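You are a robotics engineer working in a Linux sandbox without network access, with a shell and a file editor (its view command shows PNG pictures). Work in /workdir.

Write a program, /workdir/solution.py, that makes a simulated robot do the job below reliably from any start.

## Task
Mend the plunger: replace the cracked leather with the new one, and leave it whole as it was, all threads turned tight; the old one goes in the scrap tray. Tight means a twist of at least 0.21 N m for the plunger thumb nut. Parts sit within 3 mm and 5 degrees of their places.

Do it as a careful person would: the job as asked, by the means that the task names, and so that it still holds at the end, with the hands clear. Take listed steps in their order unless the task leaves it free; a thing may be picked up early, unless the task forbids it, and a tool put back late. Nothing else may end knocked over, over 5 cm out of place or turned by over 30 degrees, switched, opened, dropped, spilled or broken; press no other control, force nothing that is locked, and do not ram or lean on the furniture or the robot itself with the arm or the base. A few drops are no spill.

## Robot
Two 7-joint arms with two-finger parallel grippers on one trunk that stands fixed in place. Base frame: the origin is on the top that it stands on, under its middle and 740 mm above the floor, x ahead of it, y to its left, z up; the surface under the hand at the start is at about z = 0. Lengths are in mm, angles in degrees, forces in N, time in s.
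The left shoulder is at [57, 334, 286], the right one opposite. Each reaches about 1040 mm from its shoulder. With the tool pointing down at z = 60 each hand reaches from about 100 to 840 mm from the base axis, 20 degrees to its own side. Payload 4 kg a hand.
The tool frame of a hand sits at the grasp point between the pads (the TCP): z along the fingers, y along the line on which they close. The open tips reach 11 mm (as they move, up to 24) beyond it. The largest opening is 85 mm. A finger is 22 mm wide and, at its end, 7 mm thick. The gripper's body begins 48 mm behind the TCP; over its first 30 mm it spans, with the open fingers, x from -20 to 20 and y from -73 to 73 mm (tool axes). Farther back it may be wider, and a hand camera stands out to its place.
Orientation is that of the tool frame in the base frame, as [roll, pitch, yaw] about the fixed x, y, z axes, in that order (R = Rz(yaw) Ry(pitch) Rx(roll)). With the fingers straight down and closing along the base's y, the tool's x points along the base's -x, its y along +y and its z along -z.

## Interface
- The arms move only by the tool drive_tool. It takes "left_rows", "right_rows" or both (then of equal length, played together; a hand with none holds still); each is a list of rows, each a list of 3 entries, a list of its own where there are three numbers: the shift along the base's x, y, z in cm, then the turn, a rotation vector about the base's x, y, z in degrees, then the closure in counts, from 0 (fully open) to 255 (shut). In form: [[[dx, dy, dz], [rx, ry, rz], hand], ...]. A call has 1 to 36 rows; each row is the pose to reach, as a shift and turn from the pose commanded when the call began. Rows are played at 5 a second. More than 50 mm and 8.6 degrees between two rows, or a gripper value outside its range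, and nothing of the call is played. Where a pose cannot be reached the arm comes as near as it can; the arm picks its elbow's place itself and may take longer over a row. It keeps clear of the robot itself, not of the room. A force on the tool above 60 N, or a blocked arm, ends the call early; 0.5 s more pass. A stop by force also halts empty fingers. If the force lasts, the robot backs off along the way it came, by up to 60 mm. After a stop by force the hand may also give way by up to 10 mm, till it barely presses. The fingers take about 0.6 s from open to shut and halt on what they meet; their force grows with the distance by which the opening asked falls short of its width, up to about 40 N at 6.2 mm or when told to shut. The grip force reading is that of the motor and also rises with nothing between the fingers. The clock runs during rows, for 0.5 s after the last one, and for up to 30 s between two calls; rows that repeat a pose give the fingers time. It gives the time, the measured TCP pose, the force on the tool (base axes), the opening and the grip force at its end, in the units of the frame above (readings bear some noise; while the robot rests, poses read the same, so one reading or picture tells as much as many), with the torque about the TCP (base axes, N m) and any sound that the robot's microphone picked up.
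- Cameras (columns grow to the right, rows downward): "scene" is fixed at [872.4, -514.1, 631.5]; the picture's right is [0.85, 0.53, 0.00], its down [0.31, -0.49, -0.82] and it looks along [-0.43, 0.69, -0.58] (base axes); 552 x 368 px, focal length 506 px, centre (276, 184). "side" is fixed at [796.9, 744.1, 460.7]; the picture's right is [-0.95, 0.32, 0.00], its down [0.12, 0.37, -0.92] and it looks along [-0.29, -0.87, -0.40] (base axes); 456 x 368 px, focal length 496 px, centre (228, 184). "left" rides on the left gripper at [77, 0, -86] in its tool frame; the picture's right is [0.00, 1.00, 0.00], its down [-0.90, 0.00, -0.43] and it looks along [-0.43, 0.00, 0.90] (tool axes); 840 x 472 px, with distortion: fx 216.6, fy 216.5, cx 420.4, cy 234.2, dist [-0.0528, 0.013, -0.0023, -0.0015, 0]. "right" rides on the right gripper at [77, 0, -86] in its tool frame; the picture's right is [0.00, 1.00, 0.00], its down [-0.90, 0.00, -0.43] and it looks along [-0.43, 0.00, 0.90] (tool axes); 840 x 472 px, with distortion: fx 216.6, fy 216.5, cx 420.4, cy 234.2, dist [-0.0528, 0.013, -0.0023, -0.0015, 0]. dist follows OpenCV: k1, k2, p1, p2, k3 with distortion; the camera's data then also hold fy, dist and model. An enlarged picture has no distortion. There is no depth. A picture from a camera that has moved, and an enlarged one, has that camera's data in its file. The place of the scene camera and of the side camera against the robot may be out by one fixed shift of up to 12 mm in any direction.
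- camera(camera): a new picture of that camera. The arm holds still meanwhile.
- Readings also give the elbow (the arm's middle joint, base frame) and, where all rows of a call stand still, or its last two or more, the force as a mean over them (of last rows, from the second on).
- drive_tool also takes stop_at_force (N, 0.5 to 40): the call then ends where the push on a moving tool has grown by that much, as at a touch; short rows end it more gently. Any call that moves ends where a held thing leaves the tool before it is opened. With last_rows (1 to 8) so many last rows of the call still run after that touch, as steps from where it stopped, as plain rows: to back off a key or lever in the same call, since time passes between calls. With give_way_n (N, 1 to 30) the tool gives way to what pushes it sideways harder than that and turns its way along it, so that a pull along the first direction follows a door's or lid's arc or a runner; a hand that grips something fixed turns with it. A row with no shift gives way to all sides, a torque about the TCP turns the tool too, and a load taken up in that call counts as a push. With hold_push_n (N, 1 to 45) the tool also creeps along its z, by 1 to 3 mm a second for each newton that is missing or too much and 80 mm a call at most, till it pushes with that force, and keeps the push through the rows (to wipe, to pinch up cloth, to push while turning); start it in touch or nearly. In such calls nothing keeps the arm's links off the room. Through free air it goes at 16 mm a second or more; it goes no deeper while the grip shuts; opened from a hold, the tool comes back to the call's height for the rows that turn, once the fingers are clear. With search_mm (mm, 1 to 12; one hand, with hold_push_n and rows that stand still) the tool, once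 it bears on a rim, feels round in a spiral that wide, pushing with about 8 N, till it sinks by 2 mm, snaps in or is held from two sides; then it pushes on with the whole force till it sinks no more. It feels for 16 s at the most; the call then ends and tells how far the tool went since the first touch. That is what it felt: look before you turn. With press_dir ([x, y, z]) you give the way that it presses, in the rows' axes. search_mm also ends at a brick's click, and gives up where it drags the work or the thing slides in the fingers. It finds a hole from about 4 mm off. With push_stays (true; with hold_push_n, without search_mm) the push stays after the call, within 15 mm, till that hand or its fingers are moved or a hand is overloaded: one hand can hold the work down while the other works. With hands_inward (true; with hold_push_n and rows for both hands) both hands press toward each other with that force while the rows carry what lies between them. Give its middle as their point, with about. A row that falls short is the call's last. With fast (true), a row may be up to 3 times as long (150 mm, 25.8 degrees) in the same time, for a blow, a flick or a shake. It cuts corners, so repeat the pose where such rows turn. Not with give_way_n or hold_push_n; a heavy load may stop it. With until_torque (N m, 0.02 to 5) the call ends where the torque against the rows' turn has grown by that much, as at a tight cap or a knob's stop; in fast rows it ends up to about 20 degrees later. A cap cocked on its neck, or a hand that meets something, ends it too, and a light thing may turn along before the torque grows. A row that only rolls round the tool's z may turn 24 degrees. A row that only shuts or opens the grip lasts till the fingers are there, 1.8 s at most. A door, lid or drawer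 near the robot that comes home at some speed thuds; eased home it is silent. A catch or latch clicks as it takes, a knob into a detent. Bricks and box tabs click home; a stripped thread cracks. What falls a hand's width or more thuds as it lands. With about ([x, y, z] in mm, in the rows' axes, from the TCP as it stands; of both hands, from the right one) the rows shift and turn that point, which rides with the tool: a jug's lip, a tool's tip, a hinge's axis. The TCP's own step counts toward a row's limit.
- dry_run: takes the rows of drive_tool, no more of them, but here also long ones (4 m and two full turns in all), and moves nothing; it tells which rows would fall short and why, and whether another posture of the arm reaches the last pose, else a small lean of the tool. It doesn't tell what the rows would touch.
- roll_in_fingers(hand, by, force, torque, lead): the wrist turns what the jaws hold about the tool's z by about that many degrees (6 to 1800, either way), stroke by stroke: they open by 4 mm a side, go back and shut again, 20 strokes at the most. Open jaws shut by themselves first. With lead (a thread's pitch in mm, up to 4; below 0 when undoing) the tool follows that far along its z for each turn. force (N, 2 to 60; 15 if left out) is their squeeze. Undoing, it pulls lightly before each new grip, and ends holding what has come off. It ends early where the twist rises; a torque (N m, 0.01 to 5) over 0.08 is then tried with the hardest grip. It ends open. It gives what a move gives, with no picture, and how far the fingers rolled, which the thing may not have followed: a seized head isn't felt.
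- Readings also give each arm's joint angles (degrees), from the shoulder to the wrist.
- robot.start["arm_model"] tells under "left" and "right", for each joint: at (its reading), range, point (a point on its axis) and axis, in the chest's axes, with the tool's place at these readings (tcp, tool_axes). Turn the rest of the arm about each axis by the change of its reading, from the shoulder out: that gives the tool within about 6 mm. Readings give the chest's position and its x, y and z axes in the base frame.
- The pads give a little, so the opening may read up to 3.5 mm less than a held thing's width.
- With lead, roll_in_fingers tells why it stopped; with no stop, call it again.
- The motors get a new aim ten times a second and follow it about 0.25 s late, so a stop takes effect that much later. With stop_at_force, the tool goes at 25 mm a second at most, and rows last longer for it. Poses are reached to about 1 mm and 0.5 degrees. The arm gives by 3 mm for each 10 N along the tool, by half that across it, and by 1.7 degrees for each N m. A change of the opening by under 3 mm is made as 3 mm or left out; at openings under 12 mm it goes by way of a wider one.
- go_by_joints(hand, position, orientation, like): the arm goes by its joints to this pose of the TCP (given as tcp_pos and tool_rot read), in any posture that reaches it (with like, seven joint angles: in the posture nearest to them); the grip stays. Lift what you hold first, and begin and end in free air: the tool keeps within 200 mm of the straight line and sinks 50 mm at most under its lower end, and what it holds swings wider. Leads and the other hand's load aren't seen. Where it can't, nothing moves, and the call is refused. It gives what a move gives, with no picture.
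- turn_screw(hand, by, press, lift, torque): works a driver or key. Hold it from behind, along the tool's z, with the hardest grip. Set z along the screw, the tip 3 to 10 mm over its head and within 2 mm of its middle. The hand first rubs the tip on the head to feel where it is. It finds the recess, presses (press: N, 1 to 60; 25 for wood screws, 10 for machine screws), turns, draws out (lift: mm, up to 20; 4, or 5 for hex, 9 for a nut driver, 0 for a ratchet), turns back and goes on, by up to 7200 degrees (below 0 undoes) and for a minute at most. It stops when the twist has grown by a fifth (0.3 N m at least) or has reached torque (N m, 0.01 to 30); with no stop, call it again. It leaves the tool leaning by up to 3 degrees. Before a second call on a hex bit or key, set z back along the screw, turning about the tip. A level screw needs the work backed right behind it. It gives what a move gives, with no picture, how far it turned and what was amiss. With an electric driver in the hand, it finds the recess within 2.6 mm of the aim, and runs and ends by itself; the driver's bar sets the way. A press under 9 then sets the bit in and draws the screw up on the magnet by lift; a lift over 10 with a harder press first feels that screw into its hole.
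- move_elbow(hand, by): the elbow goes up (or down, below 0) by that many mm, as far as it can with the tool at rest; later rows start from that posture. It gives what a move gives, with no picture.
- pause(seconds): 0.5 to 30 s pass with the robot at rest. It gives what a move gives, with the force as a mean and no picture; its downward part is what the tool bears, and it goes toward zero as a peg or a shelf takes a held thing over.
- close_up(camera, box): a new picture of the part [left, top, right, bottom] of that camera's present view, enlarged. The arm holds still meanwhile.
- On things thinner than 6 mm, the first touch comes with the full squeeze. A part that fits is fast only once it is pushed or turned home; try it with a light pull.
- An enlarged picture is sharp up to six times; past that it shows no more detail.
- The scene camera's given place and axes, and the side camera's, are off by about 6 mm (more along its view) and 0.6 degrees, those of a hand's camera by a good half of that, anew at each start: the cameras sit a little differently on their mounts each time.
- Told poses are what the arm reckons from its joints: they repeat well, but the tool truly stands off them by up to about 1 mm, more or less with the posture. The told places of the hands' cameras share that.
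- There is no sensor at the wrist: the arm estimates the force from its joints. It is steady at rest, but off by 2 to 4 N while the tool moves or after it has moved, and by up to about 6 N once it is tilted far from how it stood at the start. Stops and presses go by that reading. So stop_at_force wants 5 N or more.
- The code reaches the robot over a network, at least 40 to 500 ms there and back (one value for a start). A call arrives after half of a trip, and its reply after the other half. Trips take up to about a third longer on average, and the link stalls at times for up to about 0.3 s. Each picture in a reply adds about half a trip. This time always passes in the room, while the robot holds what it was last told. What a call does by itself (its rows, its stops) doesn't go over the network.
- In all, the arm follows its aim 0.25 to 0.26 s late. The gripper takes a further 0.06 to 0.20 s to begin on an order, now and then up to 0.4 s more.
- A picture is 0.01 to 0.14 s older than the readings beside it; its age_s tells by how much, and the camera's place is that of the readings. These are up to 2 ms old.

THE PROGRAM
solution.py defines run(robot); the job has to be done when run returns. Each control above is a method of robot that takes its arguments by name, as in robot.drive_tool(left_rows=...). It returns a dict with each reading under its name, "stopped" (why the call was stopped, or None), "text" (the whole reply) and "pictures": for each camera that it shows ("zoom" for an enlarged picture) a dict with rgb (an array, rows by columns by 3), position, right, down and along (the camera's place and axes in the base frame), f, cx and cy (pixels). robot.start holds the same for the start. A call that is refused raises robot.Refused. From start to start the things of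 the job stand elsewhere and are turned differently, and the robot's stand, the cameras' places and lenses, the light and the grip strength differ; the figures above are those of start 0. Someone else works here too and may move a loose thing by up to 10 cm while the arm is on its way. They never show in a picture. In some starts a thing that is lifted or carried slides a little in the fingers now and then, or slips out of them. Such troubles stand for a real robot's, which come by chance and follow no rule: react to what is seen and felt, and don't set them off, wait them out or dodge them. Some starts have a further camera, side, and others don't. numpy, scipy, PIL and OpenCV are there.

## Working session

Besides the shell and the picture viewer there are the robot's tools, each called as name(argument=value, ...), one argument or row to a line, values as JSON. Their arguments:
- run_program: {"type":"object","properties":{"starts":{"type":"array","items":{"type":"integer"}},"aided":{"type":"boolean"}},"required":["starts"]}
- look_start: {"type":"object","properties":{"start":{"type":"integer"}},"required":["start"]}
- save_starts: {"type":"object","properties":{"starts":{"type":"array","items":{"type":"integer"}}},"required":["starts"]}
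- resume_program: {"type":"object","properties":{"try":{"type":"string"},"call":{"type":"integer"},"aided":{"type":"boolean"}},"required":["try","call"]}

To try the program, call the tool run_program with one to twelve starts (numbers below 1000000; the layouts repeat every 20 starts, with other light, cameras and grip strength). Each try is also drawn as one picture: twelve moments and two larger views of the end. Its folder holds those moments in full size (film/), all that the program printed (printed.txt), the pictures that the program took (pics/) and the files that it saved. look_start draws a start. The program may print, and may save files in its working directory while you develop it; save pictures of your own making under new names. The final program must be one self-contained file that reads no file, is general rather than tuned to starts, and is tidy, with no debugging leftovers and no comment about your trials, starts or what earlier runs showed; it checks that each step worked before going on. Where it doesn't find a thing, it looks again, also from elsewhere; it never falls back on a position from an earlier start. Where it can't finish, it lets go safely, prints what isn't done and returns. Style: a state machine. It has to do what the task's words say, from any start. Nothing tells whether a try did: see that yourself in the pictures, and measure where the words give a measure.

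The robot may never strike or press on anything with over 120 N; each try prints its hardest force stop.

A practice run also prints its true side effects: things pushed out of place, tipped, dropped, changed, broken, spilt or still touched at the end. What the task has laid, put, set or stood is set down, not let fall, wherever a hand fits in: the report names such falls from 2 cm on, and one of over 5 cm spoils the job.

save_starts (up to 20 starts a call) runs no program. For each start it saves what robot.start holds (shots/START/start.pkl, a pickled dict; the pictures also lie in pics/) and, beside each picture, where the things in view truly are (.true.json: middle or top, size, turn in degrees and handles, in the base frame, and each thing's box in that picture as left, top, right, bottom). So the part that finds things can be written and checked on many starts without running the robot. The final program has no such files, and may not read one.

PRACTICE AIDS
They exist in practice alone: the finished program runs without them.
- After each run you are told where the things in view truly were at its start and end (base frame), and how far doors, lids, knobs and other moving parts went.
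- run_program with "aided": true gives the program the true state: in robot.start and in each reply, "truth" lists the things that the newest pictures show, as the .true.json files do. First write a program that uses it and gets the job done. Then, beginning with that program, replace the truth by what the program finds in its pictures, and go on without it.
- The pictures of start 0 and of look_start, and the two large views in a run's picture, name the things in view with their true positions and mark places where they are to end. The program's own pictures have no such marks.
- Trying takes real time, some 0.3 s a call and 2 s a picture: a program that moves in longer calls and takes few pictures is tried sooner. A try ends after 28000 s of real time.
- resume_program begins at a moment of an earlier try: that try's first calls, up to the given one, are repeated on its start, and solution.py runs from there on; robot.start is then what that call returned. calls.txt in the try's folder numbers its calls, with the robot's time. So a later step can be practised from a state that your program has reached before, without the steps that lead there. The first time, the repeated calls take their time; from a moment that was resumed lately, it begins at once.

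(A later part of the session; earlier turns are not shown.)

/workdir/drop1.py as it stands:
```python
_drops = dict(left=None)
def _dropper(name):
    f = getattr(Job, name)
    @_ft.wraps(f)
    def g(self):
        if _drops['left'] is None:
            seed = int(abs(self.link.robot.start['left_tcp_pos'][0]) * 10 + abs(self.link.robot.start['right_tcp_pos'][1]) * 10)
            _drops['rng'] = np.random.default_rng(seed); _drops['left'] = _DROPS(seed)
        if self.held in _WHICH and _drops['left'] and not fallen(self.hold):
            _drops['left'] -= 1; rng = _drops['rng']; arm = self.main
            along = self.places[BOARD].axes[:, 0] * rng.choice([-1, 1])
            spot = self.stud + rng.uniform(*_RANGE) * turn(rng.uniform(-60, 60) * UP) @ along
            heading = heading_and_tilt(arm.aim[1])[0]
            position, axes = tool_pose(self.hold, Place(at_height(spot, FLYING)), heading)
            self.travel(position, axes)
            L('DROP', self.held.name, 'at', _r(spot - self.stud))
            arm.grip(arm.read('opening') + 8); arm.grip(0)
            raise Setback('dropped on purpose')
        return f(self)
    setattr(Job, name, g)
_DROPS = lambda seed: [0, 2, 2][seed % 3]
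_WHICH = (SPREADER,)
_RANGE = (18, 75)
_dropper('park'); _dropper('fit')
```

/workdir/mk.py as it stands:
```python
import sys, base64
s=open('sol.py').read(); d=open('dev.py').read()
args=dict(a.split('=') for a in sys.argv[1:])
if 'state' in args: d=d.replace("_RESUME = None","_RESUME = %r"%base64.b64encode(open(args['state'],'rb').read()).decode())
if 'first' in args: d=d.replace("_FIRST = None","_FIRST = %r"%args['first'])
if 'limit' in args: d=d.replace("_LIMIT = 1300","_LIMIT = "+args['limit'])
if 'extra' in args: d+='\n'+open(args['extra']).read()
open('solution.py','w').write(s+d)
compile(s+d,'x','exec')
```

```bash
cd /workdir; wc -l sol.py dev.py mk.py drop1.py; sed -n 1,520p sol.py
```

```text
 1413 sol.py
  120 dev.py
    9 mk.py
   24 drop1.py
 1566 total
"""Mends the plunger: takes off its thumb nut and spreader, swaps the cracked leather for the new one, puts
spreader and nut back and turns the nut tight. The cracked leather goes into the scrap tray.

Things are found by fitting their outlines to the pictures. Lengths are in mm and angles in degrees; places are in
the base frame unless they are said to be in the tool's.
"""
from collections import Counter, namedtuple
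from copy import copy
from functools import partial

import cv2
import numpy as np
from scipy.spatial.transform import Rotation

# ---------------------------------------------------------------------------------------------------- geometry

UP = np.array([0., 0., 1.])
LEVEL = np.eye(3)
DOWN = np.diag([1., -1., -1.])

# Where a thing is: the middle of its foot and its axes; for a fit also how well edges and colours agree (0 to 1).
Place = namedtuple('Place', 'foot axes edges colour', defaults=(LEVEL, 0., 0.))


def turn(vector):
    """The rotation matrix of a rotation vector."""
    return Rotation.from_rotvec(np.asarray(vector, float), degrees=True).as_matrix()


def turn_vector(matrix):
    return Rotation.from_matrix(matrix).as_rotvec(degrees=True)


def unit(vectors):
    return vectors / (np.linalg.norm(vectors, axis=-1, keepdims=True) + 1e-9)


def distance(one, other):
    return float(np.linalg.norm(one - other))


def angle_between(one, other):
    return float(np.degrees(np.arccos(np.clip(one @ other, -1, 1))))


def turn_onto(one, other):
    """The smallest rotation that takes one direction to the other."""
    return turn(unit(np.cross(one, other) + [0, 1e-6, 0]) * angle_between(one, other))


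def direction(heading):
    return np.array([np.cos(np.radians(heading)), np.sin(np.radians(heading)), 0.])


def heading_of(vector):
    return float(np.degrees(np.arctan2(vector[1], vector[0])))


def at_height(point, height):
    return np.array([point[0], point[1], height], float)


def tool_axes(heading, lean=0.):
    """The tool pointing down, its camera towards the heading, its body leaning that way by lean."""
    return turn(heading * UP) @ DOWN @ turn([0, -lean, 0])


def heading_and_tilt(axes):
    """Splits the tool's axes into a heading and a level rotation vector that tilts it away from pointing down."""
    tilt = turn_onto(-UP, axes[:, 2])
    return heading_of(tilt.T @ axes[:, 0]), turn_vector(tilt)


# ------------------------------------------------------------------------------------------------------ seeing

class Shape:
    """A turned part: its sections, as counter-clockwise (radius, height) corners, swept round its axis.

    A corner with a third entry is too soft to show as an edge. With a core (half length, half width) the
    sections are swept round that rectangle. Swatches are (radius, height, colour) of places of known colour."""
    CELL = 0.1

    def __init__(self, sections, swatches=(), core=(0., 0.)):
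        self.sections = [np.array([corner[:2] for corner in section], float) for section in sections]
        self.swatches = swatches
        self.core = np.array(core, float)
        self.scale = np.ones(3)
        corners = np.vstack(self.sections)
        self.rim, self.height = corners.max(0)
        self.radius = self.rim + np.hypot(*core)
        self.low = corners.min(0) - 1
        solid = np.zeros(((corners.max(0) + 1 - self.low) / self.CELL).astype(int)[::-1], np.uint8)
        for section in self.sections:
            cv2.fillPoly(solid, [np.round((section - self.low) / self.CELL).astype(np.int32)], 1)
        self.solid = cv2.erode(solid, np.ones((5, 5), np.uint8))
        self.spacing = max(0.8, self.radius / 30)
        loops = [self.loop(*corner) for section in sections for corner in section if len(corner) == 2]
        self.points, self.tangents = (np.vstack(part) for part in zip(*loops))

    def squashed(self, share):
        """The same part, squeezed along its y to that share of its width."""
        shape = copy(self)
        shape.scale = np.array([1, share, 1])
        return shape

    def loop(self, radius, height):
        """Points and tangents once round the part."""
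        count = 4 * max(round(np.pi * radius / 2 / self.spacing), 0 if self.core.any() else 3)
        angles = np.linspace(0, 2 * np.pi, 2 * count + 1)[1::2]
        out = np.column_stack([np.cos(angles), np.sin(angles)])
        flat = np.sign(out) * self.core + radius * out
        for across in (0, 1):
            normals = np.outer([1, -1], np.eye(2)[across])
            for along in np.arange(-self.core[1 - across] + self.spacing / 2, self.core[1 - across], self.spacing):
                flat = np.vstack([flat, normals * (self.core + radius) + along * np.eye(2)[1 - across]])
                out = np.vstack([out, normals])
        return (np.column_stack([flat, np.full(len(flat), height)]),
                np.column_stack([-out[:, 1], out[:, 0], np.zeros(len(out))]))

    def flanks(self, eye):
        """Points and tangents of the lines where the outer walls turn away from the eye."""
        points, tangents = [np.zeros((0, 3))], [np.zeros((0, 3))]
        for section in [] if self.core.any() else self.sections:
            for (r0, z0), (r1, z1) in zip(section, np.roll(section, -1, 0)):
                if z1 - z0 < 2:
                    continue
                cosine = (r0 + (r1 - r0) / (z1 - z0) * (eye[2] - z0)) / (np.hypot(*eye[:2]) + 1e-6)
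                if abs(cosine) > 0.95:
                    continue
                for heading in heading_of(eye) + np.degrees(np.arccos(cosine)) * np.array([1, -1]):
                    foot, top = r0 * direction(heading) + z0 * UP, r1 * direction(heading) + z1 * UP
                    shares = np.arange(1, z1 - z0, 2 * self.spacing)[:, None] / (z1 - z0)
                    points.append(foot + shares * (top - foot))
                    tangents.append(np.tile(unit(top - foot), (len(shares), 1)))
        return np.vstack(points), np.vstack(tangents)

    def radii(self, points):
        return np.linalg.norm(np.maximum(np.abs(points[..., :2]) - self.core, 0), axis=-1)

    def visible(self, points, eye):
        """Which of its own points the part does not hide from the eye."""
        steps = 0.5 + np.linspace(0, 1, 50) ** 1.5 * np.hypot(self.height, 2 * self.radius)
        rays = points[:, None] + unit(eye - points)[:, None] * steps[:, None]
        columns = np.clip((self.radii(rays) - self.low[0]) / self.CELL + 0.5, 0, self.solid.shape[1] - 1)
        rows = np.clip((rays[..., 2] - self.low[1]) / self.CELL + 0.5, 0, self.solid.shape[0] - 1)
        return self.solid[rows.astype(int), columns.astype(int)].max(1) == 0

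    def edges(self, place, eye):
        """The edges seen from the eye, as points and tangents."""
        eye, axes = (eye - place.foot) @ place.axes / self.scale, place.axes * self.scale
        points, tangents = (np.vstack(pair) for pair in zip((self.points, self.tangents), self.flanks(eye)))
        seen = self.visible(points, eye)
        return place.foot + points[seen] @ axes.T, tangents[seen] @ axes.T

    def patches(self, place, eye):
        """The swatches seen from the eye, as (points, colour)."""
        for radius, height, colour in self.swatches:
            points = self.loop(radius, height)[0]
            points = points[self.visible(points, (eye - place.foot) @ place.axes)]
            if len(points) > 8:
                yield place.foot + points[::len(points) // 8] @ (place.axes * self.scale).T, colour

    def middle(self, place):
        return place.foot + place.axes[:, 2] * self.height / 2

    def gap(self, place, points):
        """How far the points lie beside or above the part."""
        beside = self.radii((points - self.middle(place)) @ (place.axes if self.core.any() else LEVEL)) - self.rim
        top = (place.foot + self.points @ place.axes.T)[:, 2].max()
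        return np.maximum(beside, points[..., 2] - top)


class View:
    """An undistorted picture with its camera, which sits at the eye if that is known better than it is told."""

    def __init__(self, picture, eye=None):
        self.eye = np.array(picture['position'] if eye is None else eye, float)
        self.axes = np.array([picture[name] for name in ('right', 'down', 'along')], float)
        self.f = picture['f']
        self.centre = np.array([picture['cx'], picture['cy']]) - 0.5
        smooth = cv2.GaussianBlur(np.asarray(picture['rgb'], np.float32), (0, 0), 1.2)
        dx, dy = cv2.Sobel(smooth, -1, 1, 0, scale=0.45), cv2.Sobel(smooth, -1, 0, 1, scale=0.45)
        xx, yy, xy = (dx * dx).mean(2), (dy * dy).mean(2), (dx * dy).mean(2)
        faint = (4 + 0.05 * smooth.mean(2)) ** 2
        self.slope = np.dstack([xx - yy, 2 * xy, xx + yy, faint])
        red, green, blue = (smooth + 4).transpose(2, 0, 1)
        self.tint = np.dstack([(red - green) / (red + green), (green - blue) / (green + blue), smooth.max(2)])

    def pixels(self, points):
        local = (points - self.eye) @ self.axes.T
        return self.centre + self.f * local[..., :2] / np.maximum(local[..., 2:], 1.)

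    def scale(self, point):
        """Pixels for a millimetre at that point."""
        return self.f / max((point - self.eye) @ self.axes[2], 30.)

    def normals(self, points, tangents):
        """The normals of edges in the picture, and the same with their angles doubled."""
        dx, dy = unit(self.pixels(points + 0.1 * tangents) - self.pixels(points)).T
        return np.column_stack([dy, -dx]), np.column_stack([dy * dy - dx * dx, -2 * dx * dy])

    @staticmethod
    def sample(image, pixels):
        """The image's values at rows of pixels; zero outside the picture."""
        pixels = pixels.astype(np.float32)
        return np.concatenate([cv2.remap(image, pixels[row:row + 30000], None, cv2.INTER_LINEAR)
                               for row in range(0, len(pixels), 30000)])

    def likeness(self, colour, points):
        """How well each row of points keeps within one of a colour's sets of bounds."""
        tint = self.sample(self.tint, self.pixels(points))
        misfits = []
        for bounds in colour:
            low, high = np.array(bounds, np.float32).T
            beyond = np.maximum(np.maximum(low - tint, tint - high), 0) / np.array([0.03, 0.04, 15], np.float32)
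            misfits.append((beyond ** 2).sum(-1))
        return (np.exp(-0.5 * np.min(misfits, 0)) * (tint[..., 2] > 0)).mean(1)

    def colour_match(self, shape, place, shifts):
        """The mean likeness of the shape's swatches, for each shift of its place."""
        shares = [self.likeness(colour, points + shifts[:, None]) for points, colour in shape.patches(place, self.eye)]
        return np.mean(shares, 0) if shares else np.full(len(shifts), 0.5)

    def oddness(self, middles, radius, colour):
        """How much of a disc of that radius, at each of the middles, has the colour and is unlike all round it."""
        circle = np.array([direction(heading) for heading in range(0, 360, 30)]) @ self.axes
        inside = middles[:, None] + radius * np.vstack([0.25 * circle[1::3], 0.6 * circle[::2]])
        inner, outer = (self.sample(self.tint, self.pixels(points))
                        for points in (inside, middles[:, None] + (1.25 * radius + 5) * circle))
        seen = np.all(inner[..., 2] > 0, 1) & (np.mean(outer[..., 2] > 0, 1) > 0.6)
        inner, outer = (np.dstack([tint[..., :2], np.log(tint[..., 2] + 10)]) for tint in (inner, outer))
        unlike = np.linalg.norm((inner[:, :, None] - outer[:, None]) / [0.03, 0.04, 0.3], axis=-1).min(2)
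        return np.minimum(unlike / 3, 1).mean(1) * self.likeness(colour, inside) * seen

    def nearest_edges(self, points, tangents, reach):
        """For each point: its normal, how many pixels along it the picture has a like edge, and how clear that is."""
        normals, doubled = self.normals(points, tangents)
        steps = np.arange(-np.ceil(reach) - 1, np.ceil(reach) + 2)
        slope = self.sample(self.slope, self.pixels(points)[:, None] + normals[:, None] * steps[:, None])
        aligned = (slope[..., :2] * doubled[:, None]).sum(-1)
        strength = np.sqrt(np.maximum(aligned + slope[..., 2], 0))
        before, here, after = strength[:, :-2], strength[:, 1:-1], strength[:, 2:]
        clear = np.maximum(aligned / (slope[..., 2] + slope[..., 3] + 1e-3), 0)[:, 1:-1]
        clear = clear * ((here >= before) & (here > after))
        best = np.argmax(clear * np.exp(-0.5 * (steps[1:-1] / reach) ** 2), 1)
        pick = np.arange(len(points)), best
        between = 0.5 * (before[pick] - after[pick]) / np.minimum(before[pick] - 2 * here[pick] + after[pick], -1e-6)
        return normals, steps[1:-1][best] + np.clip(between, -0.5, 0.5), clear[pick]

    def refine(self, shape, place, doubt, reach):
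        """Moves the shape by up to about reach till its edges lie on the picture's.

        doubt tells how far it may be off along and about the base's axes."""
        scale = self.scale(place.foot)
        finest = max(0.4 * shape.spacing * scale, 1.5)
        stiffness = 1 / np.maximum(doubt, 0.01) ** 2
        moved = np.zeros(6)
        for span in np.geomspace(max(reach * scale, finest), finest, 7):
            points, tangents = shape.edges(place, self.eye)
            normals, offsets, clear = self.nearest_edges(points, tangents, span)
            local = (points - self.eye) @ self.axes.T
            depth = np.maximum(local[:, 2:], 1.)
            across = np.hstack([normals, -(normals * local[:, :2]).sum(1, keepdims=True) / depth])
            by_shift = self.f / depth * (across @ self.axes)
            jacobian = np.hstack([by_shift, np.radians(np.cross(points - place.foot, by_shift))])
            step = np.zeros(6)
            for _ in range(3):
                trust = clear / (1 + ((offsets - jacobian @ step) / (0.5 * span)) ** 2)
                weighted = jacobian.T * trust * 250 / len(points) / span ** 2
                step = np.linalg.solve(weighted @ jacobian + np.diag(stiffness), weighted @ offsets - stiffness * moved)
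            moved += step
            place = Place(place.foot + step[:3], turn(step[3:]) @ place.axes)
        found = np.minimum(1.6 * clear, 1) * np.exp(-0.5 * ((offsets - jacobian @ step) / finest) ** 2)
        return place._replace(edges=found.mean(), colour=self.colour_match(shape, place, np.zeros((1, 3)))[0])

    def candidates(self, shape, places, radius, step, count, allowed):
        """The likeliest among the places shifted level by up to the radius."""
        ticks = np.arange(-int(radius / step), int(radius / step) + 1) * step
        grid = np.stack(np.meshgrid(ticks, ticks, [0.]), -1).reshape(-1, 3)
        grid = grid[np.linalg.norm(grid, axis=1) <= radius]
        if allowed is not None:
            grid = grid[allowed(shape.middle(places[0]) + grid)]
        grain = self.slope[..., :2] / (self.slope[..., 2:3] + self.slope[..., 3:])
        grain = cv2.GaussianBlur(grain, (0, 0), max(0.4 * step * self.scale(places[0].foot), 0.5))
        scored = []
        for place in places if len(grid) else []:
            colour = self.colour_match(shape, place, grid)
            likely = colour >= 0.5 * colour.max()
            shifts, colour = grid[likely], colour[likely]
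            points, tangents = shape.edges(place, self.eye)
            points, tangents = (part[::max(1, len(points) // 150)] for part in (points, tangents))
            along = self.sample(grain, self.pixels(points + shifts[:, None])) * self.normals(points, tangents)[1]
            score = along.sum(-1).mean(1) * (0.5 + colour)
            for _ in range(count):
                best = np.argmax(score)
                if score[best] > 0:
                    scored.append((score[best], Place(place.foot + shifts[best], place.axes)))
                score[np.linalg.norm(shifts - shifts[best], axis=1) < 2.5 * step] = 0
        return [place for _, place in sorted(scored, key=lambda entry: -entry[0])[:count]]

    def find(self, shape, places, radius, step, doubt, count=4, allowed=None):
        """The best fit of the shape within the radius of any of the places."""
        fits = [self.refine(shape, place, doubt, 1.5 * step)
                for place in self.candidates(shape, places, radius, step, count, allowed)]
        return max(fits, key=merit, default=Place(places[0].foot))


def merit(fit):
    return fit.edges * (0.5 + 0.5 * fit.colour)


def sure(fit, edges=0.5):
    return fit.edges >= edges and fit.colour >= 0.45


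# -------------------------------------------------------------------------------------------------- the things

# Colours, as sets of bounds of redness, yellowness and brightness; further sets are for deep shade and for glare.
ORANGE = [((0.13, 0.45), (0.16, 0.6), (25, 255))]
BRASS = [((0.0, 0.25), (0.14, 0.75), (20, 255)), ((0.2, 0.42), (0.48, 0.75), (20, 110)),
         ((-0.02, 0.06), (0.04, 0.2), (228, 255))]
IRON = [((-0.05, 0.06), (-0.05, 0.09), (20, 255)), ((-0.05, 0.11), (-0.05, 0.16), (5, 60))]
BLACK = [((-0.08, 0.1), (-0.08, 0.14), (0, 100)), ((-0.08, 0.45), (-0.08, 0.2), (0, 25))]
RED = [((0.2, 0.6), (-0.02, 0.15), (50, 255))]
SLATE = [((-0.1, 0.02), (-0.12, 0.05), (40, 180))]
WOOD = [((0.0, 0.1), (0.04, 0.17), (100, 255))]
FELT = [((-0.2, -0.03), (0.0, 0.17), (50, 220))]
PAPER = [((-0.04, 0.05), (-0.04, 0.08), (110, 255))]

SOFT = 'soft'
NUT_SECTION = [(5.45, 0), (9, 0), (9, 4), (15.83, 4), (15.83, 14), (5.45, 14)]
SPREADER_SECTION = [(5.45, 0), (19.7, 0), (20.5, 5.9), (13.4, 7), (12, 8.5, SOFT), (12, 25.4, SOFT), (11.4, 26),
                    (5.45, 26)]
CUP_SECTION = [(11.2, 0), (24.3, 0, SOFT), (25.5, 2), (25.95, 16.8), (23.6, 16.8), (22.25, 4.85), (21, 3.3, SOFT),
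               (11.1, 3.3)]
TIP_SECTION = [(4.6, 28, SOFT), (5, 28.5, SOFT), (5, 39, SOFT), (4, 40), (-1, 40, SOFT)]
STUD_SECTION = [(-1, -6.3, SOFT), (22.7, -6.3), (22.7, -0.2), (10.4, 0.3), (9.3, 3), (4.6, 3)] + TIP_SECTION
STUD_TIP = Shape([[(-1, 28, SOFT)] + TIP_SECTION])

BOARD_TOP = 9.
BLOCK_TOP = 28.
TRAY_FLOOR = 4.
FLANGE = BOARD_TOP + 49         # the height of the plunger's flange, from which its seats are counted
STUD_TOP = 40.
THREAD_LENGTH = 9.              # how far the nut travels between its seat and the start of the thread
PITCH = 1.5
TWIST_NEEDED = 0.21
TWIST_WANTED = 0.32
LEAFLET_TOP = 265.
LEAFLET_SLOPE = 63.
FLYING = FLANGE + 53            # the fingers and their load travel above this height

# A thing to be found. For a part that is handled: the opening at which it is held upright, the opening asked for
# that, how far above its foot the fingertips then hold it, how far above its foot it is widest, and its seat on
# the plunger.
Thing = namedtuple('Thing', 'name shape width shut tips waist seat', defaults=(None,) * 5)

BOARD = Thing('work board', Shape([[(-1, 0, SOFT), (0.1, 0, SOFT), (0.1, BOARD_TOP), (-1, BOARD_TOP, SOFT)]],
                                  [(-15, BOARD_TOP, WOOD), (25, 0, FELT)], (230, 120)))
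BLOCK = Thing('plunger', Shape([[(-1, 0, SOFT), (3, 0), (3, 26, SOFT), (2.6, 27.4), (1, BLOCK_TOP, SOFT),
                                 (-1, BLOCK_TOP, SOFT)]], [(-5, BLOCK_TOP, SLATE)], (57, 42)))
TRAY = Thing('scrap tray', Shape([[(-1, 0, SOFT), (12, 0), (12, 27.3), (9.3, 27.3), (9, TRAY_FLOOR, SOFT),
                                   (-1, TRAY_FLOOR, SOFT)]], [(2, TRAY_FLOOR, RED), (10, 27.3, RED)], (38, 38)))
LEAFLET = Thing('leaflet', Shape([[(-1, -1, SOFT), (0.1, -1, SOFT), (0.1, 0), (-1, 0, SOFT)]], [(-6, 0, PAPER)],
                                 (210, 148.5)))
NUT = Thing('thumb nut', Shape([NUT_SECTION], [(10.5, 14, BRASS), (12.5, 4, BRASS)]), 31.2, 0, 3.5, 9, 29)
SPREADER = Thing('spreader', Shape([SPREADER_SECTION], [(17, 6.5, IRON), (8.5, 26, IRON), (12, 0, IRON)]),
                 23.9, 0, 14.5, 5, 3)
NEW = Thing('new leather', Shape([CUP_SECTION], [(17, 3.3, ORANGE), (25.8, 10, ORANGE), (17, 0, ORANGE)]),
            49, 43.4, 4, 9, 0)
OLD = Thing('cracked leather', Shape([CUP_SECTION], [(17, 3.3, BLACK), (25.8, 10, BLACK), (17, 0, BLACK)]),
            49, 43.4, 4, 9, 0)
AS_FOUND = (OLD, SPREADER, NUT)
MENDED = (NEW, SPREADER, NUT)


def plunger_shape(stack, nut_lift=0.):
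    """The plunger's flange and stud with these parts on them."""
    sections, swatches = [STUD_SECTION], [] if stack else [(17, 0, BRASS)]
    for part in stack:
        seat = part.seat + nut_lift * (part is NUT)
        section = {NUT: NUT_SECTION, SPREADER: SPREADER_SECTION}.get(part, CUP_SECTION)
        sections.append([(corner[0], corner[1] + seat, *corner[2:]) for corner in section])
        swatches += [(radius, height + seat, colour) for radius, height, colour in part.shape.swatches]
    return Shape(sections, swatches)


def lowest(part, place):
    """The height of the part's lowest point."""
    return (place.foot + part.shape.points @ place.axes.T)[:, 2].min()


def lying_places(thing, middle, ground):
    """The ways in which the thing can lie on the ground with its middle over that point."""
    shape = thing.shape
    if shape.core.any():
        span = 90 if shape.core[0] == shape.core[1] else 180
        return [Place(at_height(middle, ground), turn(heading * UP))
                for heading in range(0, span, 5 if thing is BOARD else 10)]
    tilts = [(0, 0), (180, 0)] + [(17, heading) for heading in range(0, 360, 45)]
    tilts += [(113 if thing is SPREADER else 90, heading) for heading in range(0, 360, 20)]
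    places = []
    for tilt, heading in tilts:
        axes = turn(tilt * direction(heading))
        foot = at_height(middle - axes[:, 2] * shape.height / 2, ground - lowest(thing, Place(np.zeros(3), axes)))
        places.append(Place(foot, axes))
    return places


# ------------------------------------------------------------------------------------------------------ moving

class Setback(Exception):
    """A step did not work out. The remedy is the state to go on with, if one is plain."""

    def __init__(self, reason, remedy=None):
        super().__init__(reason)
        self.remedy = remedy


class Link:
    """The robot's controls, and its latest readings."""

    def __init__(self, robot):
        self.robot = robot
        self.readings = robot.start

    def call(self, control, **arguments):
        try:
            self.readings = {**self.readings, **getattr(self.robot, control)(**arguments)}
        except self.robot.Refused as refusal:
            raise Setback(f'{control} was refused: {refusal}') from refusal
        return self.readings

    def close_up(self, camera, picture, eye, axes, point, half):
        """An enlarged picture of what lies within half of the point; picture is an earlier one of that camera."""
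        local = (point - eye) @ axes.T
        centre = np.array([picture['cx'], picture['cy']]) + picture['f'] * local[:2] / max(local[2], 30.)
        size = np.array(np.shape(picture['rgb'])[1::-1])
        rows = np.clip(picture['f'] * half * np.linalg.norm(local) / max(local[2], 30.) ** 2, 40, size[1] / 2)
        reach = size * rows / size[1]
        centre = np.clip(centre, reach, size - reach)
        box = [int(round(edge)) for edge in (*(centre - reach), *(centre + reach))]
        return self.call('close_up', camera=camera, box=box)['pictures']['zoom']


def tip_reach(opening):
    """How far the fingertips stand beyond the TCP."""
    return float(np.interp(opening, [0, 24, 32, 52, 85], [24, 23.7, 23.2, 20.5, 11]))


def hand_points(opening):
    """Points, in the tool's frame, on the outside of the fingers, the gripper, its camera and the wrist."""
    half = opening / 2
    corners = [(11, half + 7, tip_reach(opening)), (11, half + 15, 8), (14, half + 25, -20), (20, 73, -48)]
    corners += [(45, 45, z) for z in (-130, -190, -250, -310)]
    points = [(x * sx, y * sy, z) for x, y, z in corners for sx in (-1, 0, 1) for sy in (-1, 1)]
    points += [(x, y, -80) for x in (-54, 65, 97) for y in (-25, 0, 25)]
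    return np.array(points, float)


class Arm:
    """One arm with its gripper and camera."""
    WRIST = 310.            # from the TCP back to the wrist
    UPPER_ARM, FOREARM = 421., 314.
    REACH = 722.            # from the shoulder to the wrist, with the elbow still bent
    POSTURE = [-45., 20., -50., 85., 15., 80., 0.]

    def __init__(self, link, name):
        self.link, self.name = link, name
        self.side = 1 if name == 'left' else -1
        self.shoulder = np.array([57., 334. * self.side, 286.])
        self.home = np.array([400., 380. * self.side, 380.])
        self.closure = 0
        self.barred = []            # poses that it has failed to get to
        self.cramped = False
        self.aim = position, axes = self.pose()
        self.picture = link.readings['pictures'].get(name) or link.call('camera', camera=name)['pictures'][name]
        self.camera_place = (np.array(self.picture['position']) - position) @ axes
        self.camera_axes = np.array([self.picture[axis] for axis in ('right', 'down', 'along')]) @ axes

    def read(self, reading):
        return np.array(self.link.readings[f'{self.name}_{reading}'], float)

    def pose(self):
        return self.read('tcp_pos'), Rotation.from_euler('xyz', self.read('tool_rot'), degrees=True).as_matrix()

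    def bearing(self, point):
        """The heading at which the wrist is near the middle of its range when the hand is over the point."""
        return heading_of(point - self.shoulder)

    def stretch(self, position, axes):
        """The distance from shoulder to wrist."""
        return distance(position - self.WRIST * axes[:, 2], self.shoulder)

    def wrist_bend(self, position, axes):
        """The angle between forearm and tool, with the elbow up."""
        line = position - self.WRIST * axes[:, 2] - self.shoulder
        length = np.linalg.norm(line)
        cosine = (length ** 2 + self.FOREARM ** 2 - self.UPPER_ARM ** 2) / (2 * length * self.FOREARM)
        forearm = turn(np.degrees(np.arccos(np.clip(cosine, -1, 1))) * unit(np.cross(UP, line))) @ unit(line)
        return angle_between(forearm, axes[:, 2])

    def within_reach(self, position, axes, spare=0.):
        """The position, drawn in towards the shoulder as far as the arm needs."""
        while self.stretch(position, axes) > self.REACH - spare:
            position = position + 3 * unit(at_height(self.shoulder - position + self.WRIST * axes[:, 2], 0))
        return position

    def swing(self, change, position):
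        """The way round, for a change of heading, that leaves the last joint nearest to its middle."""
        joint = -self.side * self.read('joint angles')[6] - self.bearing(position) + self.bearing(self.aim[0])
        short = (change + 180) % 360 - 180
        if abs(short) < 10 or abs(joint + short) < 160:
            return short
        return min((short, short - 360, short + 360), key=lambda swing: abs(joint + swing))

    def drive(self, poses, **options):
        """Plays poses as rows; tells whether a touch that was asked for ended them."""
        start, start_axes = self.aim
        rows = [[((position - start) / 10).tolist(), turn_vector(axes @ start_axes.T).tolist(), self.closure]
```

```bash
cd /workdir; sed -n 520,960p sol.py
```

```text
        rows = [[((position - start) / 10).tolist(), turn_vector(axes @ start_axes.T).tolist(), self.closure]
                for position, axes in poses]
        stopped = self.link.call('drive_tool', **{f'{self.name}_rows': rows}, **options)['stopped']
        position, axes = self.pose()
        aim, aim_axes = poses[-1]
        miss = turn_vector(axes @ aim_axes.T)
        if not stopped and distance(position, aim) < 6 and np.linalg.norm(miss) < 4:
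            self.aim = aim + 0.35 * (position - aim), turn(0.35 * miss) @ aim_axes
            return False
        self.aim = position, (start_axes if np.allclose(aim_axes, start_axes, atol=0.01) else axes)
        if not stopped and 'stop_at_force' in options:
            return True
        if stopped and ('asked' in stopped or 'until_torque' in options and 'torque' in stopped):
            return True
        if not stopped or 'left the tool' not in stopped:
            self.barred.append(poses[-1])
            self.cramped = True
        raise Setback(stopped or f'the {self.name} hand fell short of its aim')

    def move(self, position=None, axes=None, pace=35., **options):
        """Moves in a straight line, by pace a row; tells whether a touch that was asked for ended the move."""
        start, start_axes = self.aim
        position = start if position is None else position
        heading, tilt = heading_and_tilt(start_axes)
        end_heading, end_tilt = heading_and_tilt(start_axes if axes is None else axes)
        swing = self.swing(end_heading - heading, position)
        turning = abs(swing) + distance(end_tilt, tilt)
        count = int(max(distance(position, start) / pace, turning / 7.5)) + 1
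        poses = [(start + share * (position - start),
                  turn(tilt + share * (end_tilt - tilt)) @ tool_axes(heading + share * swing))
                 for share in np.arange(1, count + 1) / count]
        poses += poses[-1:]
        size = 36 if turning < 150 else 20
        return any(self.drive(poses[first:first + size], **options) for first in range(0, len(poses), size))

    def settle(self, position, axes):
        """Moves to the pose as exactly as the arm can."""
        for _ in range(3):
            self.move(position, axes, pace=15)
            if distance(self.pose()[0][:2], position[:2]) < 0.5:
                break

    def set_opening(self, opening):
        """Sets the opening that the next rows ask for."""
        self.closure = int(np.clip(round((85.3 - opening) / 0.335), 0, 255))

    def grip(self, opening, **options):
        """Opens or shuts the fingers; gives the opening at which they halt."""
        self.set_opening(opening)
        self.drive([self.aim] * 3, **options)
        return float(self.read('opening'))

    def holds(self, part):
        return part.width - 4 < self.read('opening') < 2 * part.shape.radius + 3 and self.read('grip_force') > 6

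    def roll(self, by, **options):
        """Turns the nut along its thread, stroke by stroke; gives the reason for an early end."""
        stopped = self.link.call('roll_in_fingers', hand=self.name, by=by, lead=float(np.copysign(PITCH, by)),
                                 **options)['stopped']
        self.aim = self.pose()
        self.set_opening(NUT.shut if self.holds(NUT) else self.read('opening'))
        return stopped or ''

    def feel_round(self):
        """Presses down lightly and feels round till the load sinks."""
        rows = [[[0, 0, 0], [0, 0, 0], self.closure]] * 3
        self.link.call('drive_tool', **{f'{self.name}_rows': rows}, hold_push_n=8, search_mm=4, press_dir=[0, 0, -1])
        self.aim = self.pose()[0], self.aim[1]

    def stand_by(self):
        """Goes out of the way, high up on its own side, and takes a posture that leaves all joints room."""
        axes = tool_axes(self.bearing(self.home))
        here, here_axes = self.aim
        if distance(here, self.home) < 10:
            return
        self.cramped = False
        self.move(self.within_reach(at_height(here, max(here[2], self.home[2])), here_axes, 20), pace=45)
        try:
            angles = Rotation.from_matrix(axes).as_euler('xyz', degrees=True)
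            self.link.call('go_by_joints', hand=self.name, position=self.home.tolist(), orientation=angles.tolist(),
                           like=self.POSTURE)
            self.aim = self.pose()
        except Setback:
            self.move(self.home, axes)

    def view(self, point, half):
        """A close-up of what lies within half of the point."""
        position, axes = self.pose()
        picture = self.link.close_up(self.name, self.picture, self.camera_place, self.camera_axes,
                                     (point - position) @ axes, half)
        return View(picture, position + axes @ self.camera_place)


# ----------------------------------------------------------------------------------------------------- holding

# A hold is a part's place in the tool's frame.
LEANS = (-50., 30.)             # how far the tool can lean over a table: camera up, camera down


def placed(hold, position, axes):
    """Where a held part is when the tool has that pose."""
    return Place(position + axes @ hold.foot, axes @ hold.axes)


def lean_of(hold):
    """The tool's lean at which a part, held like this, is upright."""
    return float(np.degrees(np.arctan2(-hold.axes[0, 2], -hold.axes[2, 2])))


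def fallen(hold):
    """Whether a part, held like this, lies across the fingers or upside down in them."""
    return abs(lean_of(hold)) > 33


def tilt_left(lean):
    """How far from upright a part is set down that would be upright at this lean of the tool."""
    lean = (lean + 180) % 360 - 180
    return abs(lean - np.clip(lean, *LEANS))


def held_width(part, hold):
    return 2 * part.shape.radius if fallen(hold) else part.width


def tilt_towards(place, heading):
    return float(np.degrees(np.arctan2(place.axes[:, 2] @ direction(heading), place.axes[2, 2])))


def upright_hold(part, lean=0.):
    """The hold on an upright part that is taken with the tool leaning."""
    axes = tool_axes(0, lean).T
    tips = np.array([lean / 4, 0, tip_reach(part.width)])
    return Place(tips - axes[:, 2] * (part.tips + abs(lean) / 8), axes)


def waist_hold(part, lean, tilt):
    """The hold on a fallen part at its widest, as deep as keeps the fingertips off the table both when it is taken
    with this lean and tilt and when it is set down."""
    axes, width = tool_axes(0, lean - tilt).T, 2 * part.shape.radius

    def worth(grip):
        hold = Place(grip - part.waist * axes[:, 2], axes)
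        room = min((hand_points(width) @ tool.T)[:, 2].min() - lowest(part, placed(hold, np.zeros(3), tool))
                   for tool in (tool_axes(0, lean), tool_axes(0, np.clip(lean_of(hold), *LEANS))))
        return 10 * min(room, 2) - grip[2] - 0.3 * abs(grip[0])

    grips = [np.array([across, 0, tip_reach(width) - depth]) for across in (-6, -3, 0, 3, 6) for depth in (2, 4, 6, 9)]
    return Place(max(grips, key=worth) - part.waist * axes[:, 2], axes)


def tool_pose(hold, place, heading):
    """The tool's position and axes that have a part, held like this, at that place."""
    axes = tool_axes(heading, tilt_towards(place, heading) + lean_of(hold))
    axes = turn_onto(axes @ hold.axes[:, 2], place.axes[:, 2]) @ axes
    return place.foot - axes @ hold.foot, axes


def resting_pose(part, hold, spot, heading):
    """The tool's position and axes that stand a held part on the spot, as nearly upright as the tool can lean."""
    axes = tool_axes(heading, np.clip(lean_of(hold), *LEANS))
    place = placed(hold, np.zeros(3), axes)
    return spot - at_height(part.shape.middle(place), lowest(part, place)), axes


# ----------------------------------------------------------------------------------------------------- the job

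class Job:
    """The state machine. Each state does one step, checks it, and gives the next state."""
    VISITS = 15             # how often a state is entered at the most
    ASIDE = 50.             # how far a loaded hand stands back to see past its load
    HOVER = 55.
    STROKE = 145.           # how far the wrist turns the nut in one go
    PLAY = 14.              # how much wider than a part the fingers open

    def __init__(self, robot):
        self.link = Link(robot)
        self.arms = [Arm(self.link, 'right'), Arm(self.link, 'left')]
        self.main, self.helper = self.arms
        self.fixed_cameras = {name: picture for name, picture in robot.start['pictures'].items()
                              if name in ('scene', 'side')}
        self.places = {}            # of all that lies on the table
        self.stud = None            # the middle of the plunger's flange
        self.stack = AS_FOUND       # the parts on the stud, from below
        self.held = None
        self.grasp = self.hold = None       # the held part's hold when it was gripped, and now
        self.last_seen = None       # where a part has gone astray
        self.scrapped = self.tight = False

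    def run(self):
        state, visits = self.survey, Counter()
        while state is not None:
            visits[state] += 1
            try:
                state = state() if visits[state] <= self.VISITS else self.give_up()
            except Setback as setback:
                print(f'Setback in "{state.__name__}": {setback}')
                state = setback.remedy or self.recover

    def next_step(self):
        """The state that follows from where the parts are."""
        if self.held is not None:
            if self.held is not self.due() or not self.held_well():
                return self.park
            return self.scrap if self.held is OLD else self.fit
        if self.astray() or self.due():
            return self.fetch
        if self.stack != MENDED:
            return {NUT: self.unscrew, SPREADER: self.pull_spreader, OLD: self.lift_leather}[self.stack[-1]]
        return self.inspect if self.tight else self.tighten

    def due(self):
        """The part that goes to its last place next; none while the cracked leather is on the stud."""
        if OLD in self.stack:
            return None
        return next((part for part in MENDED if part not in self.stack), None) if self.scrapped else OLD

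    def astray(self):
        """A part whose place is not known."""
        return next((part for part in (*AS_FOUND, NEW) if part not in (self.held, *self.stack, *self.places)), None)

    # ---- states

    def survey(self):
        """Finds the things on the table roughly, and gives the work to the arm that reaches them best."""
        for arm in self.arms:
            arm.stand_by()
        self.places = {}
        for thing in (BOARD, LEAFLET, BLOCK, TRAY, NEW):
            self.places[thing] = self.search(thing)

        def strain(arm):
            return max(distance(self.places[BLOCK].foot, arm.shoulder) + 60,
                       distance(self.places[NEW].foot, arm.shoulder))

        self.main, self.helper = sorted(self.arms, key=strain)
        return self.gauge

    def gauge(self):
        """Looks at the plunger from three sides, which gives its true place and that of the hand's camera."""
        arm, shape = self.main, plunger_shape(self.stack)
        guess = at_height(self.places[BLOCK].foot, FLANGE)
        equations, values = [], []
        for swing, radius in ((0, 40), (110, 25), (-110, 25), (0, 25)):
            self.travel(at_height(guess, FLYING + 28), tool_axes(arm.bearing(guess) + swing), 85)
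            fit = arm.view(guess + 22 * UP, radius + 28).find(
                shape, [Place(guess + rise * UP) for rise in (-7, 0, 7)], radius, 1.5, (9, 9, 6, 0, 0, 0))
            if not sure(fit):
                raise Setback('the plunger is not where it was seen')
            equations.append(np.hstack([arm.pose()[1], -LEVEL[:, :2]]))
            values.append(FLANGE * UP - fit.foot)
            guess = fit.foot
        equations, values = np.vstack(equations[1:]), np.concatenate(values[1:])
        solved = np.linalg.lstsq(equations, values, rcond=None)[0]
        if np.abs(equations @ solved - values).max() > 1:
            raise Setback('the views of the plunger disagree')
        arm.camera_place, self.stud = arm.camera_place + solved[:3], at_height(solved[3:], FLANGE)
        error = at_height(self.stud - self.places[BLOCK].foot, 0)
        self.places = {thing: place._replace(foot=place.foot + error) for thing, place in self.places.items()}
        return self.next_step()

    def unscrew(self):
        """Undoes the nut to the start of its thread and draws it off."""
        arm, self.tight = self.main, False
        self.take_hold_of_nut()
        for _ in range(10):
            to_go = (THREAD_LENGTH - self.centre_on_nut()) / PITCH * 360
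            if to_go > 240:
                arm.roll(-min(to_go - 120, 720), force=30)
            else:
                self.stroke(-self.STROKE / 2, self.STROKE, until_torque=0.2)
            if arm.holds(NUT) and self.draw_off_nut():
                self.taken(NUT, upright_hold(NUT))
                return self.next_step()
        raise Setback('the nut does not come off')

    def pull_spreader(self):
        """Draws the spreader off the stud while the other hand keeps the leather down."""
        arm, helper = self.main, self.helper
        heading, hold = 80 * arm.side, upright_hold(SPREADER, 20)
        self.check_stack()
        position, axes = tool_pose(hold, Place(self.stud + SPREADER.seat * UP), heading)
        self.travel(position + 45 * UP, axes, 38)
        self.close_on(SPREADER, position, axes)
        helper_axes = tool_axes(heading + 180, 50)
        at_leather = self.stud + 8 * UP - 14 * helper_axes[:, 2]
        before = at_leather - 70 * helper_axes[:, 2]
        helper.set_opening(75)
        helper.move(at_height(before + 30 * direction(heading + 180), LEAFLET_TOP + 60), helper_axes)
        helper.move(before + 20 * UP)
        helper.settle(before, helper_axes)
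        if helper.move(at_leather, pace=6, stop_at_force=10):
            raise Setback('the helping hand met something')
        for opening in (62, 55, OLD.shut):
            helper.grip(opening, give_way_n=4)
        helper.aim = helper.pose()
        if not helper.holds(OLD):
            raise Setback('the helping hand missed the leather')
        if arm.move(position + (STUD_TOP + 5) * UP, axes, pace=3, stop_at_force=35):
            raise Setback('the spreader sticks')
        self.withdraw_helper()
        self.taken(SPREADER, hold)
        return self.next_step()

    def lift_leather(self):
        """Lifts the cracked leather off the stud, with a lean if the tray is too far for an upright hand."""
        self.check_stack()
        seat = Place(self.stud)
        hold, heading = self.choose_grasp(OLD, seat, self.places[TRAY].foot + TRAY_FLOOR * UP)
        position, axes = tool_pose(hold, seat, heading)
        self.travel(position + self.HOVER * UP, axes, OLD.width + self.PLAY + 4)
        self.close_on(OLD, position, axes)
        if self.main.move(position + (STUD_TOP + 8) * UP, axes, pace=4, stop_at_force=12):
            raise Setback('the leather sticks')
        self.taken(OLD, hold)
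        return self.next_step()

    def fetch(self):
        """Finds a part that has gone astray, or else the one that is due, and picks it up unless it lies well."""
        part = self.astray() or self.due()
        place, hold, heading = self.locate(part)
        middle = part.shape.middle(place)
        if part is OLD and self.lies_over(TRAY, middle):
            self.scrapped = True
        elif part is self.due() or self.ground(middle) != BOARD_TOP or fallen(hold):
            position, axes = tool_pose(hold, place, heading)
            self.close_on(part, position, axes)
            hold = self.see_hold(part, hold, lifted=False)
            self.main.move(position + 15 * UP, pace=8)
            self.taken(part, hold)
        return self.next_step()

    def park(self):
        """Sets the held part down on a free spot of the board; a fallen one is turned up as far as it can be."""
        self.set_down(*self.free_spot(), held_width(self.held, self.hold) + self.PLAY)
        return self.next_step()

    def scrap(self):
        """Sets the cracked leather down in the tray and sees that it lies there."""
        self.set_down(*self.locate_tray(self.hold), OLD.width + 10)
        self.check_scrap()
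        return self.next_step()

    def fit(self):
        """Puts the held part on the stud: leather and spreader down to their seats, the nut up to its thread."""
        arm, part = self.main, self.held
        pose_at = partial(tool_pose, self.hold, Place(self.stud + part.seat * UP))
        headings = [arm.bearing(self.stud) + self.STROKE / 2] if part is NUT else None
        heading = self.choose_heading(pose_at, part.width + self.PLAY, BLOCK, headings)[1]
        self.aim_at_stud(heading)
        if not self.held_well():
            raise Setback(f'the {part.name} sits askew in the fingers', self.park)
        seat = self.stud + (part.seat + (THREAD_LENGTH + 0.5) * (part is NUT)) * UP
        short = self.lower_over_stud(*tool_pose(self.hold, Place(seat), heading))
        if short > (2.5 if part is NUT else 5):
            raise Setback(f'the {part.name} stopped {short:.0f} mm above its seat', self.park)
        if part is NUT:
            return self.start_thread
        arm.grip(part.width + self.PLAY)
        if part is NEW and not self.lies_flat(part):
            arm.grip(part.shut)
            raise Setback(f'the {part.name} does not lie flat on the flange', self.park)
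        self.stack, self.held = self.stack + (part,), None
        self.rise()
        self.check_stack()
        return self.next_step()

    def start_thread(self):
        """Turns the nut onto its thread, and lets go of it only if it then withstands a light pull."""
        arm = self.main
        foot, heading = placed(self.hold, *arm.aim).foot, heading_and_tilt(arm.aim[1])[0]
        arm.drive([tool_pose(self.hold, Place(foot - turned / 360 * PITCH * UP), heading - turned)
                   for turned in np.linspace(0, self.STROKE, 21)])
        if self.draw_off_nut():
            raise Setback('the nut has not taken its thread', self.fit)
        self.stack, self.held = self.stack + (NUT,), None
        return self.screw_down

    def tighten(self):
        """Takes up a nut that stands on its thread already."""
        self.take_hold_of_nut()
        return self.screw_down

    def screw_down(self):
        """Runs the nut down its thread, then turns it on in short strokes till the twist is ample."""
        arm, stopped = self.main, ''
        for _ in range(9):
            if self.centre_on_nut() < 2 and 'twist' in stopped:
                break
            stopped = arm.roll(1800, force=20, torque=0.3)
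        else:
            raise Setback('the nut does not run down its thread')
        twist = 0.
        for count in range(8):
            self.stroke(30 - 7.4 * count, -7.4)
            loaded = arm.read('ft_torque')[2]
            arm.grip(NUT.width + 9)
            twist = max(twist, loaded - arm.read('ft_torque')[2])
            if twist >= TWIST_WANTED:
                break
        if twist < TWIST_NEEDED + 0.03:
            raise Setback(f'the nut took a twist of only {twist:.2f} N m')
        self.tight = True
        arm.grip(NUT.width + 20)
        self.rise()
        return self.next_step()

    def inspect(self):
        """Sees that the plunger is whole and the cracked leather in the tray, and takes the hands away."""
        self.check_stack()
        self.check_scrap()
        for arm in self.arms:
            arm.stand_by()
        print('The plunger is mended: new leather in, nut tight, cracked leather in the scrap tray.')

    def recover(self):
        """Frees the hands and finds out where things stand."""
        if self.stud is None:
            return self.survey
        arm = self.main
        self.withdraw_helper()
        if not self.astray():
            self.last_seen = arm.pose()[0]
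        if self.held is None or not arm.holds(self.held):
            self.held = None
            arm.grip(max(arm.read('opening') + 10, 40))
        self.rise()
        if arm.cramped:
            arm.stand_by()
        self.read_stack()
        return self.next_step()

    def give_up(self):
        """Lets go as safely as it can and tells what is left undone."""
        steps = [self.withdraw_helper, self.rise]
        if self.held is not None:
            steps.append(self.park)
        elif self.main.read('grip_force') > 6:
            steps.insert(1, lambda: self.main.grip(self.main.read('opening') + 12))
        for step in steps + [arm.stand_by for arm in self.arms]:
            try:
                step()
```

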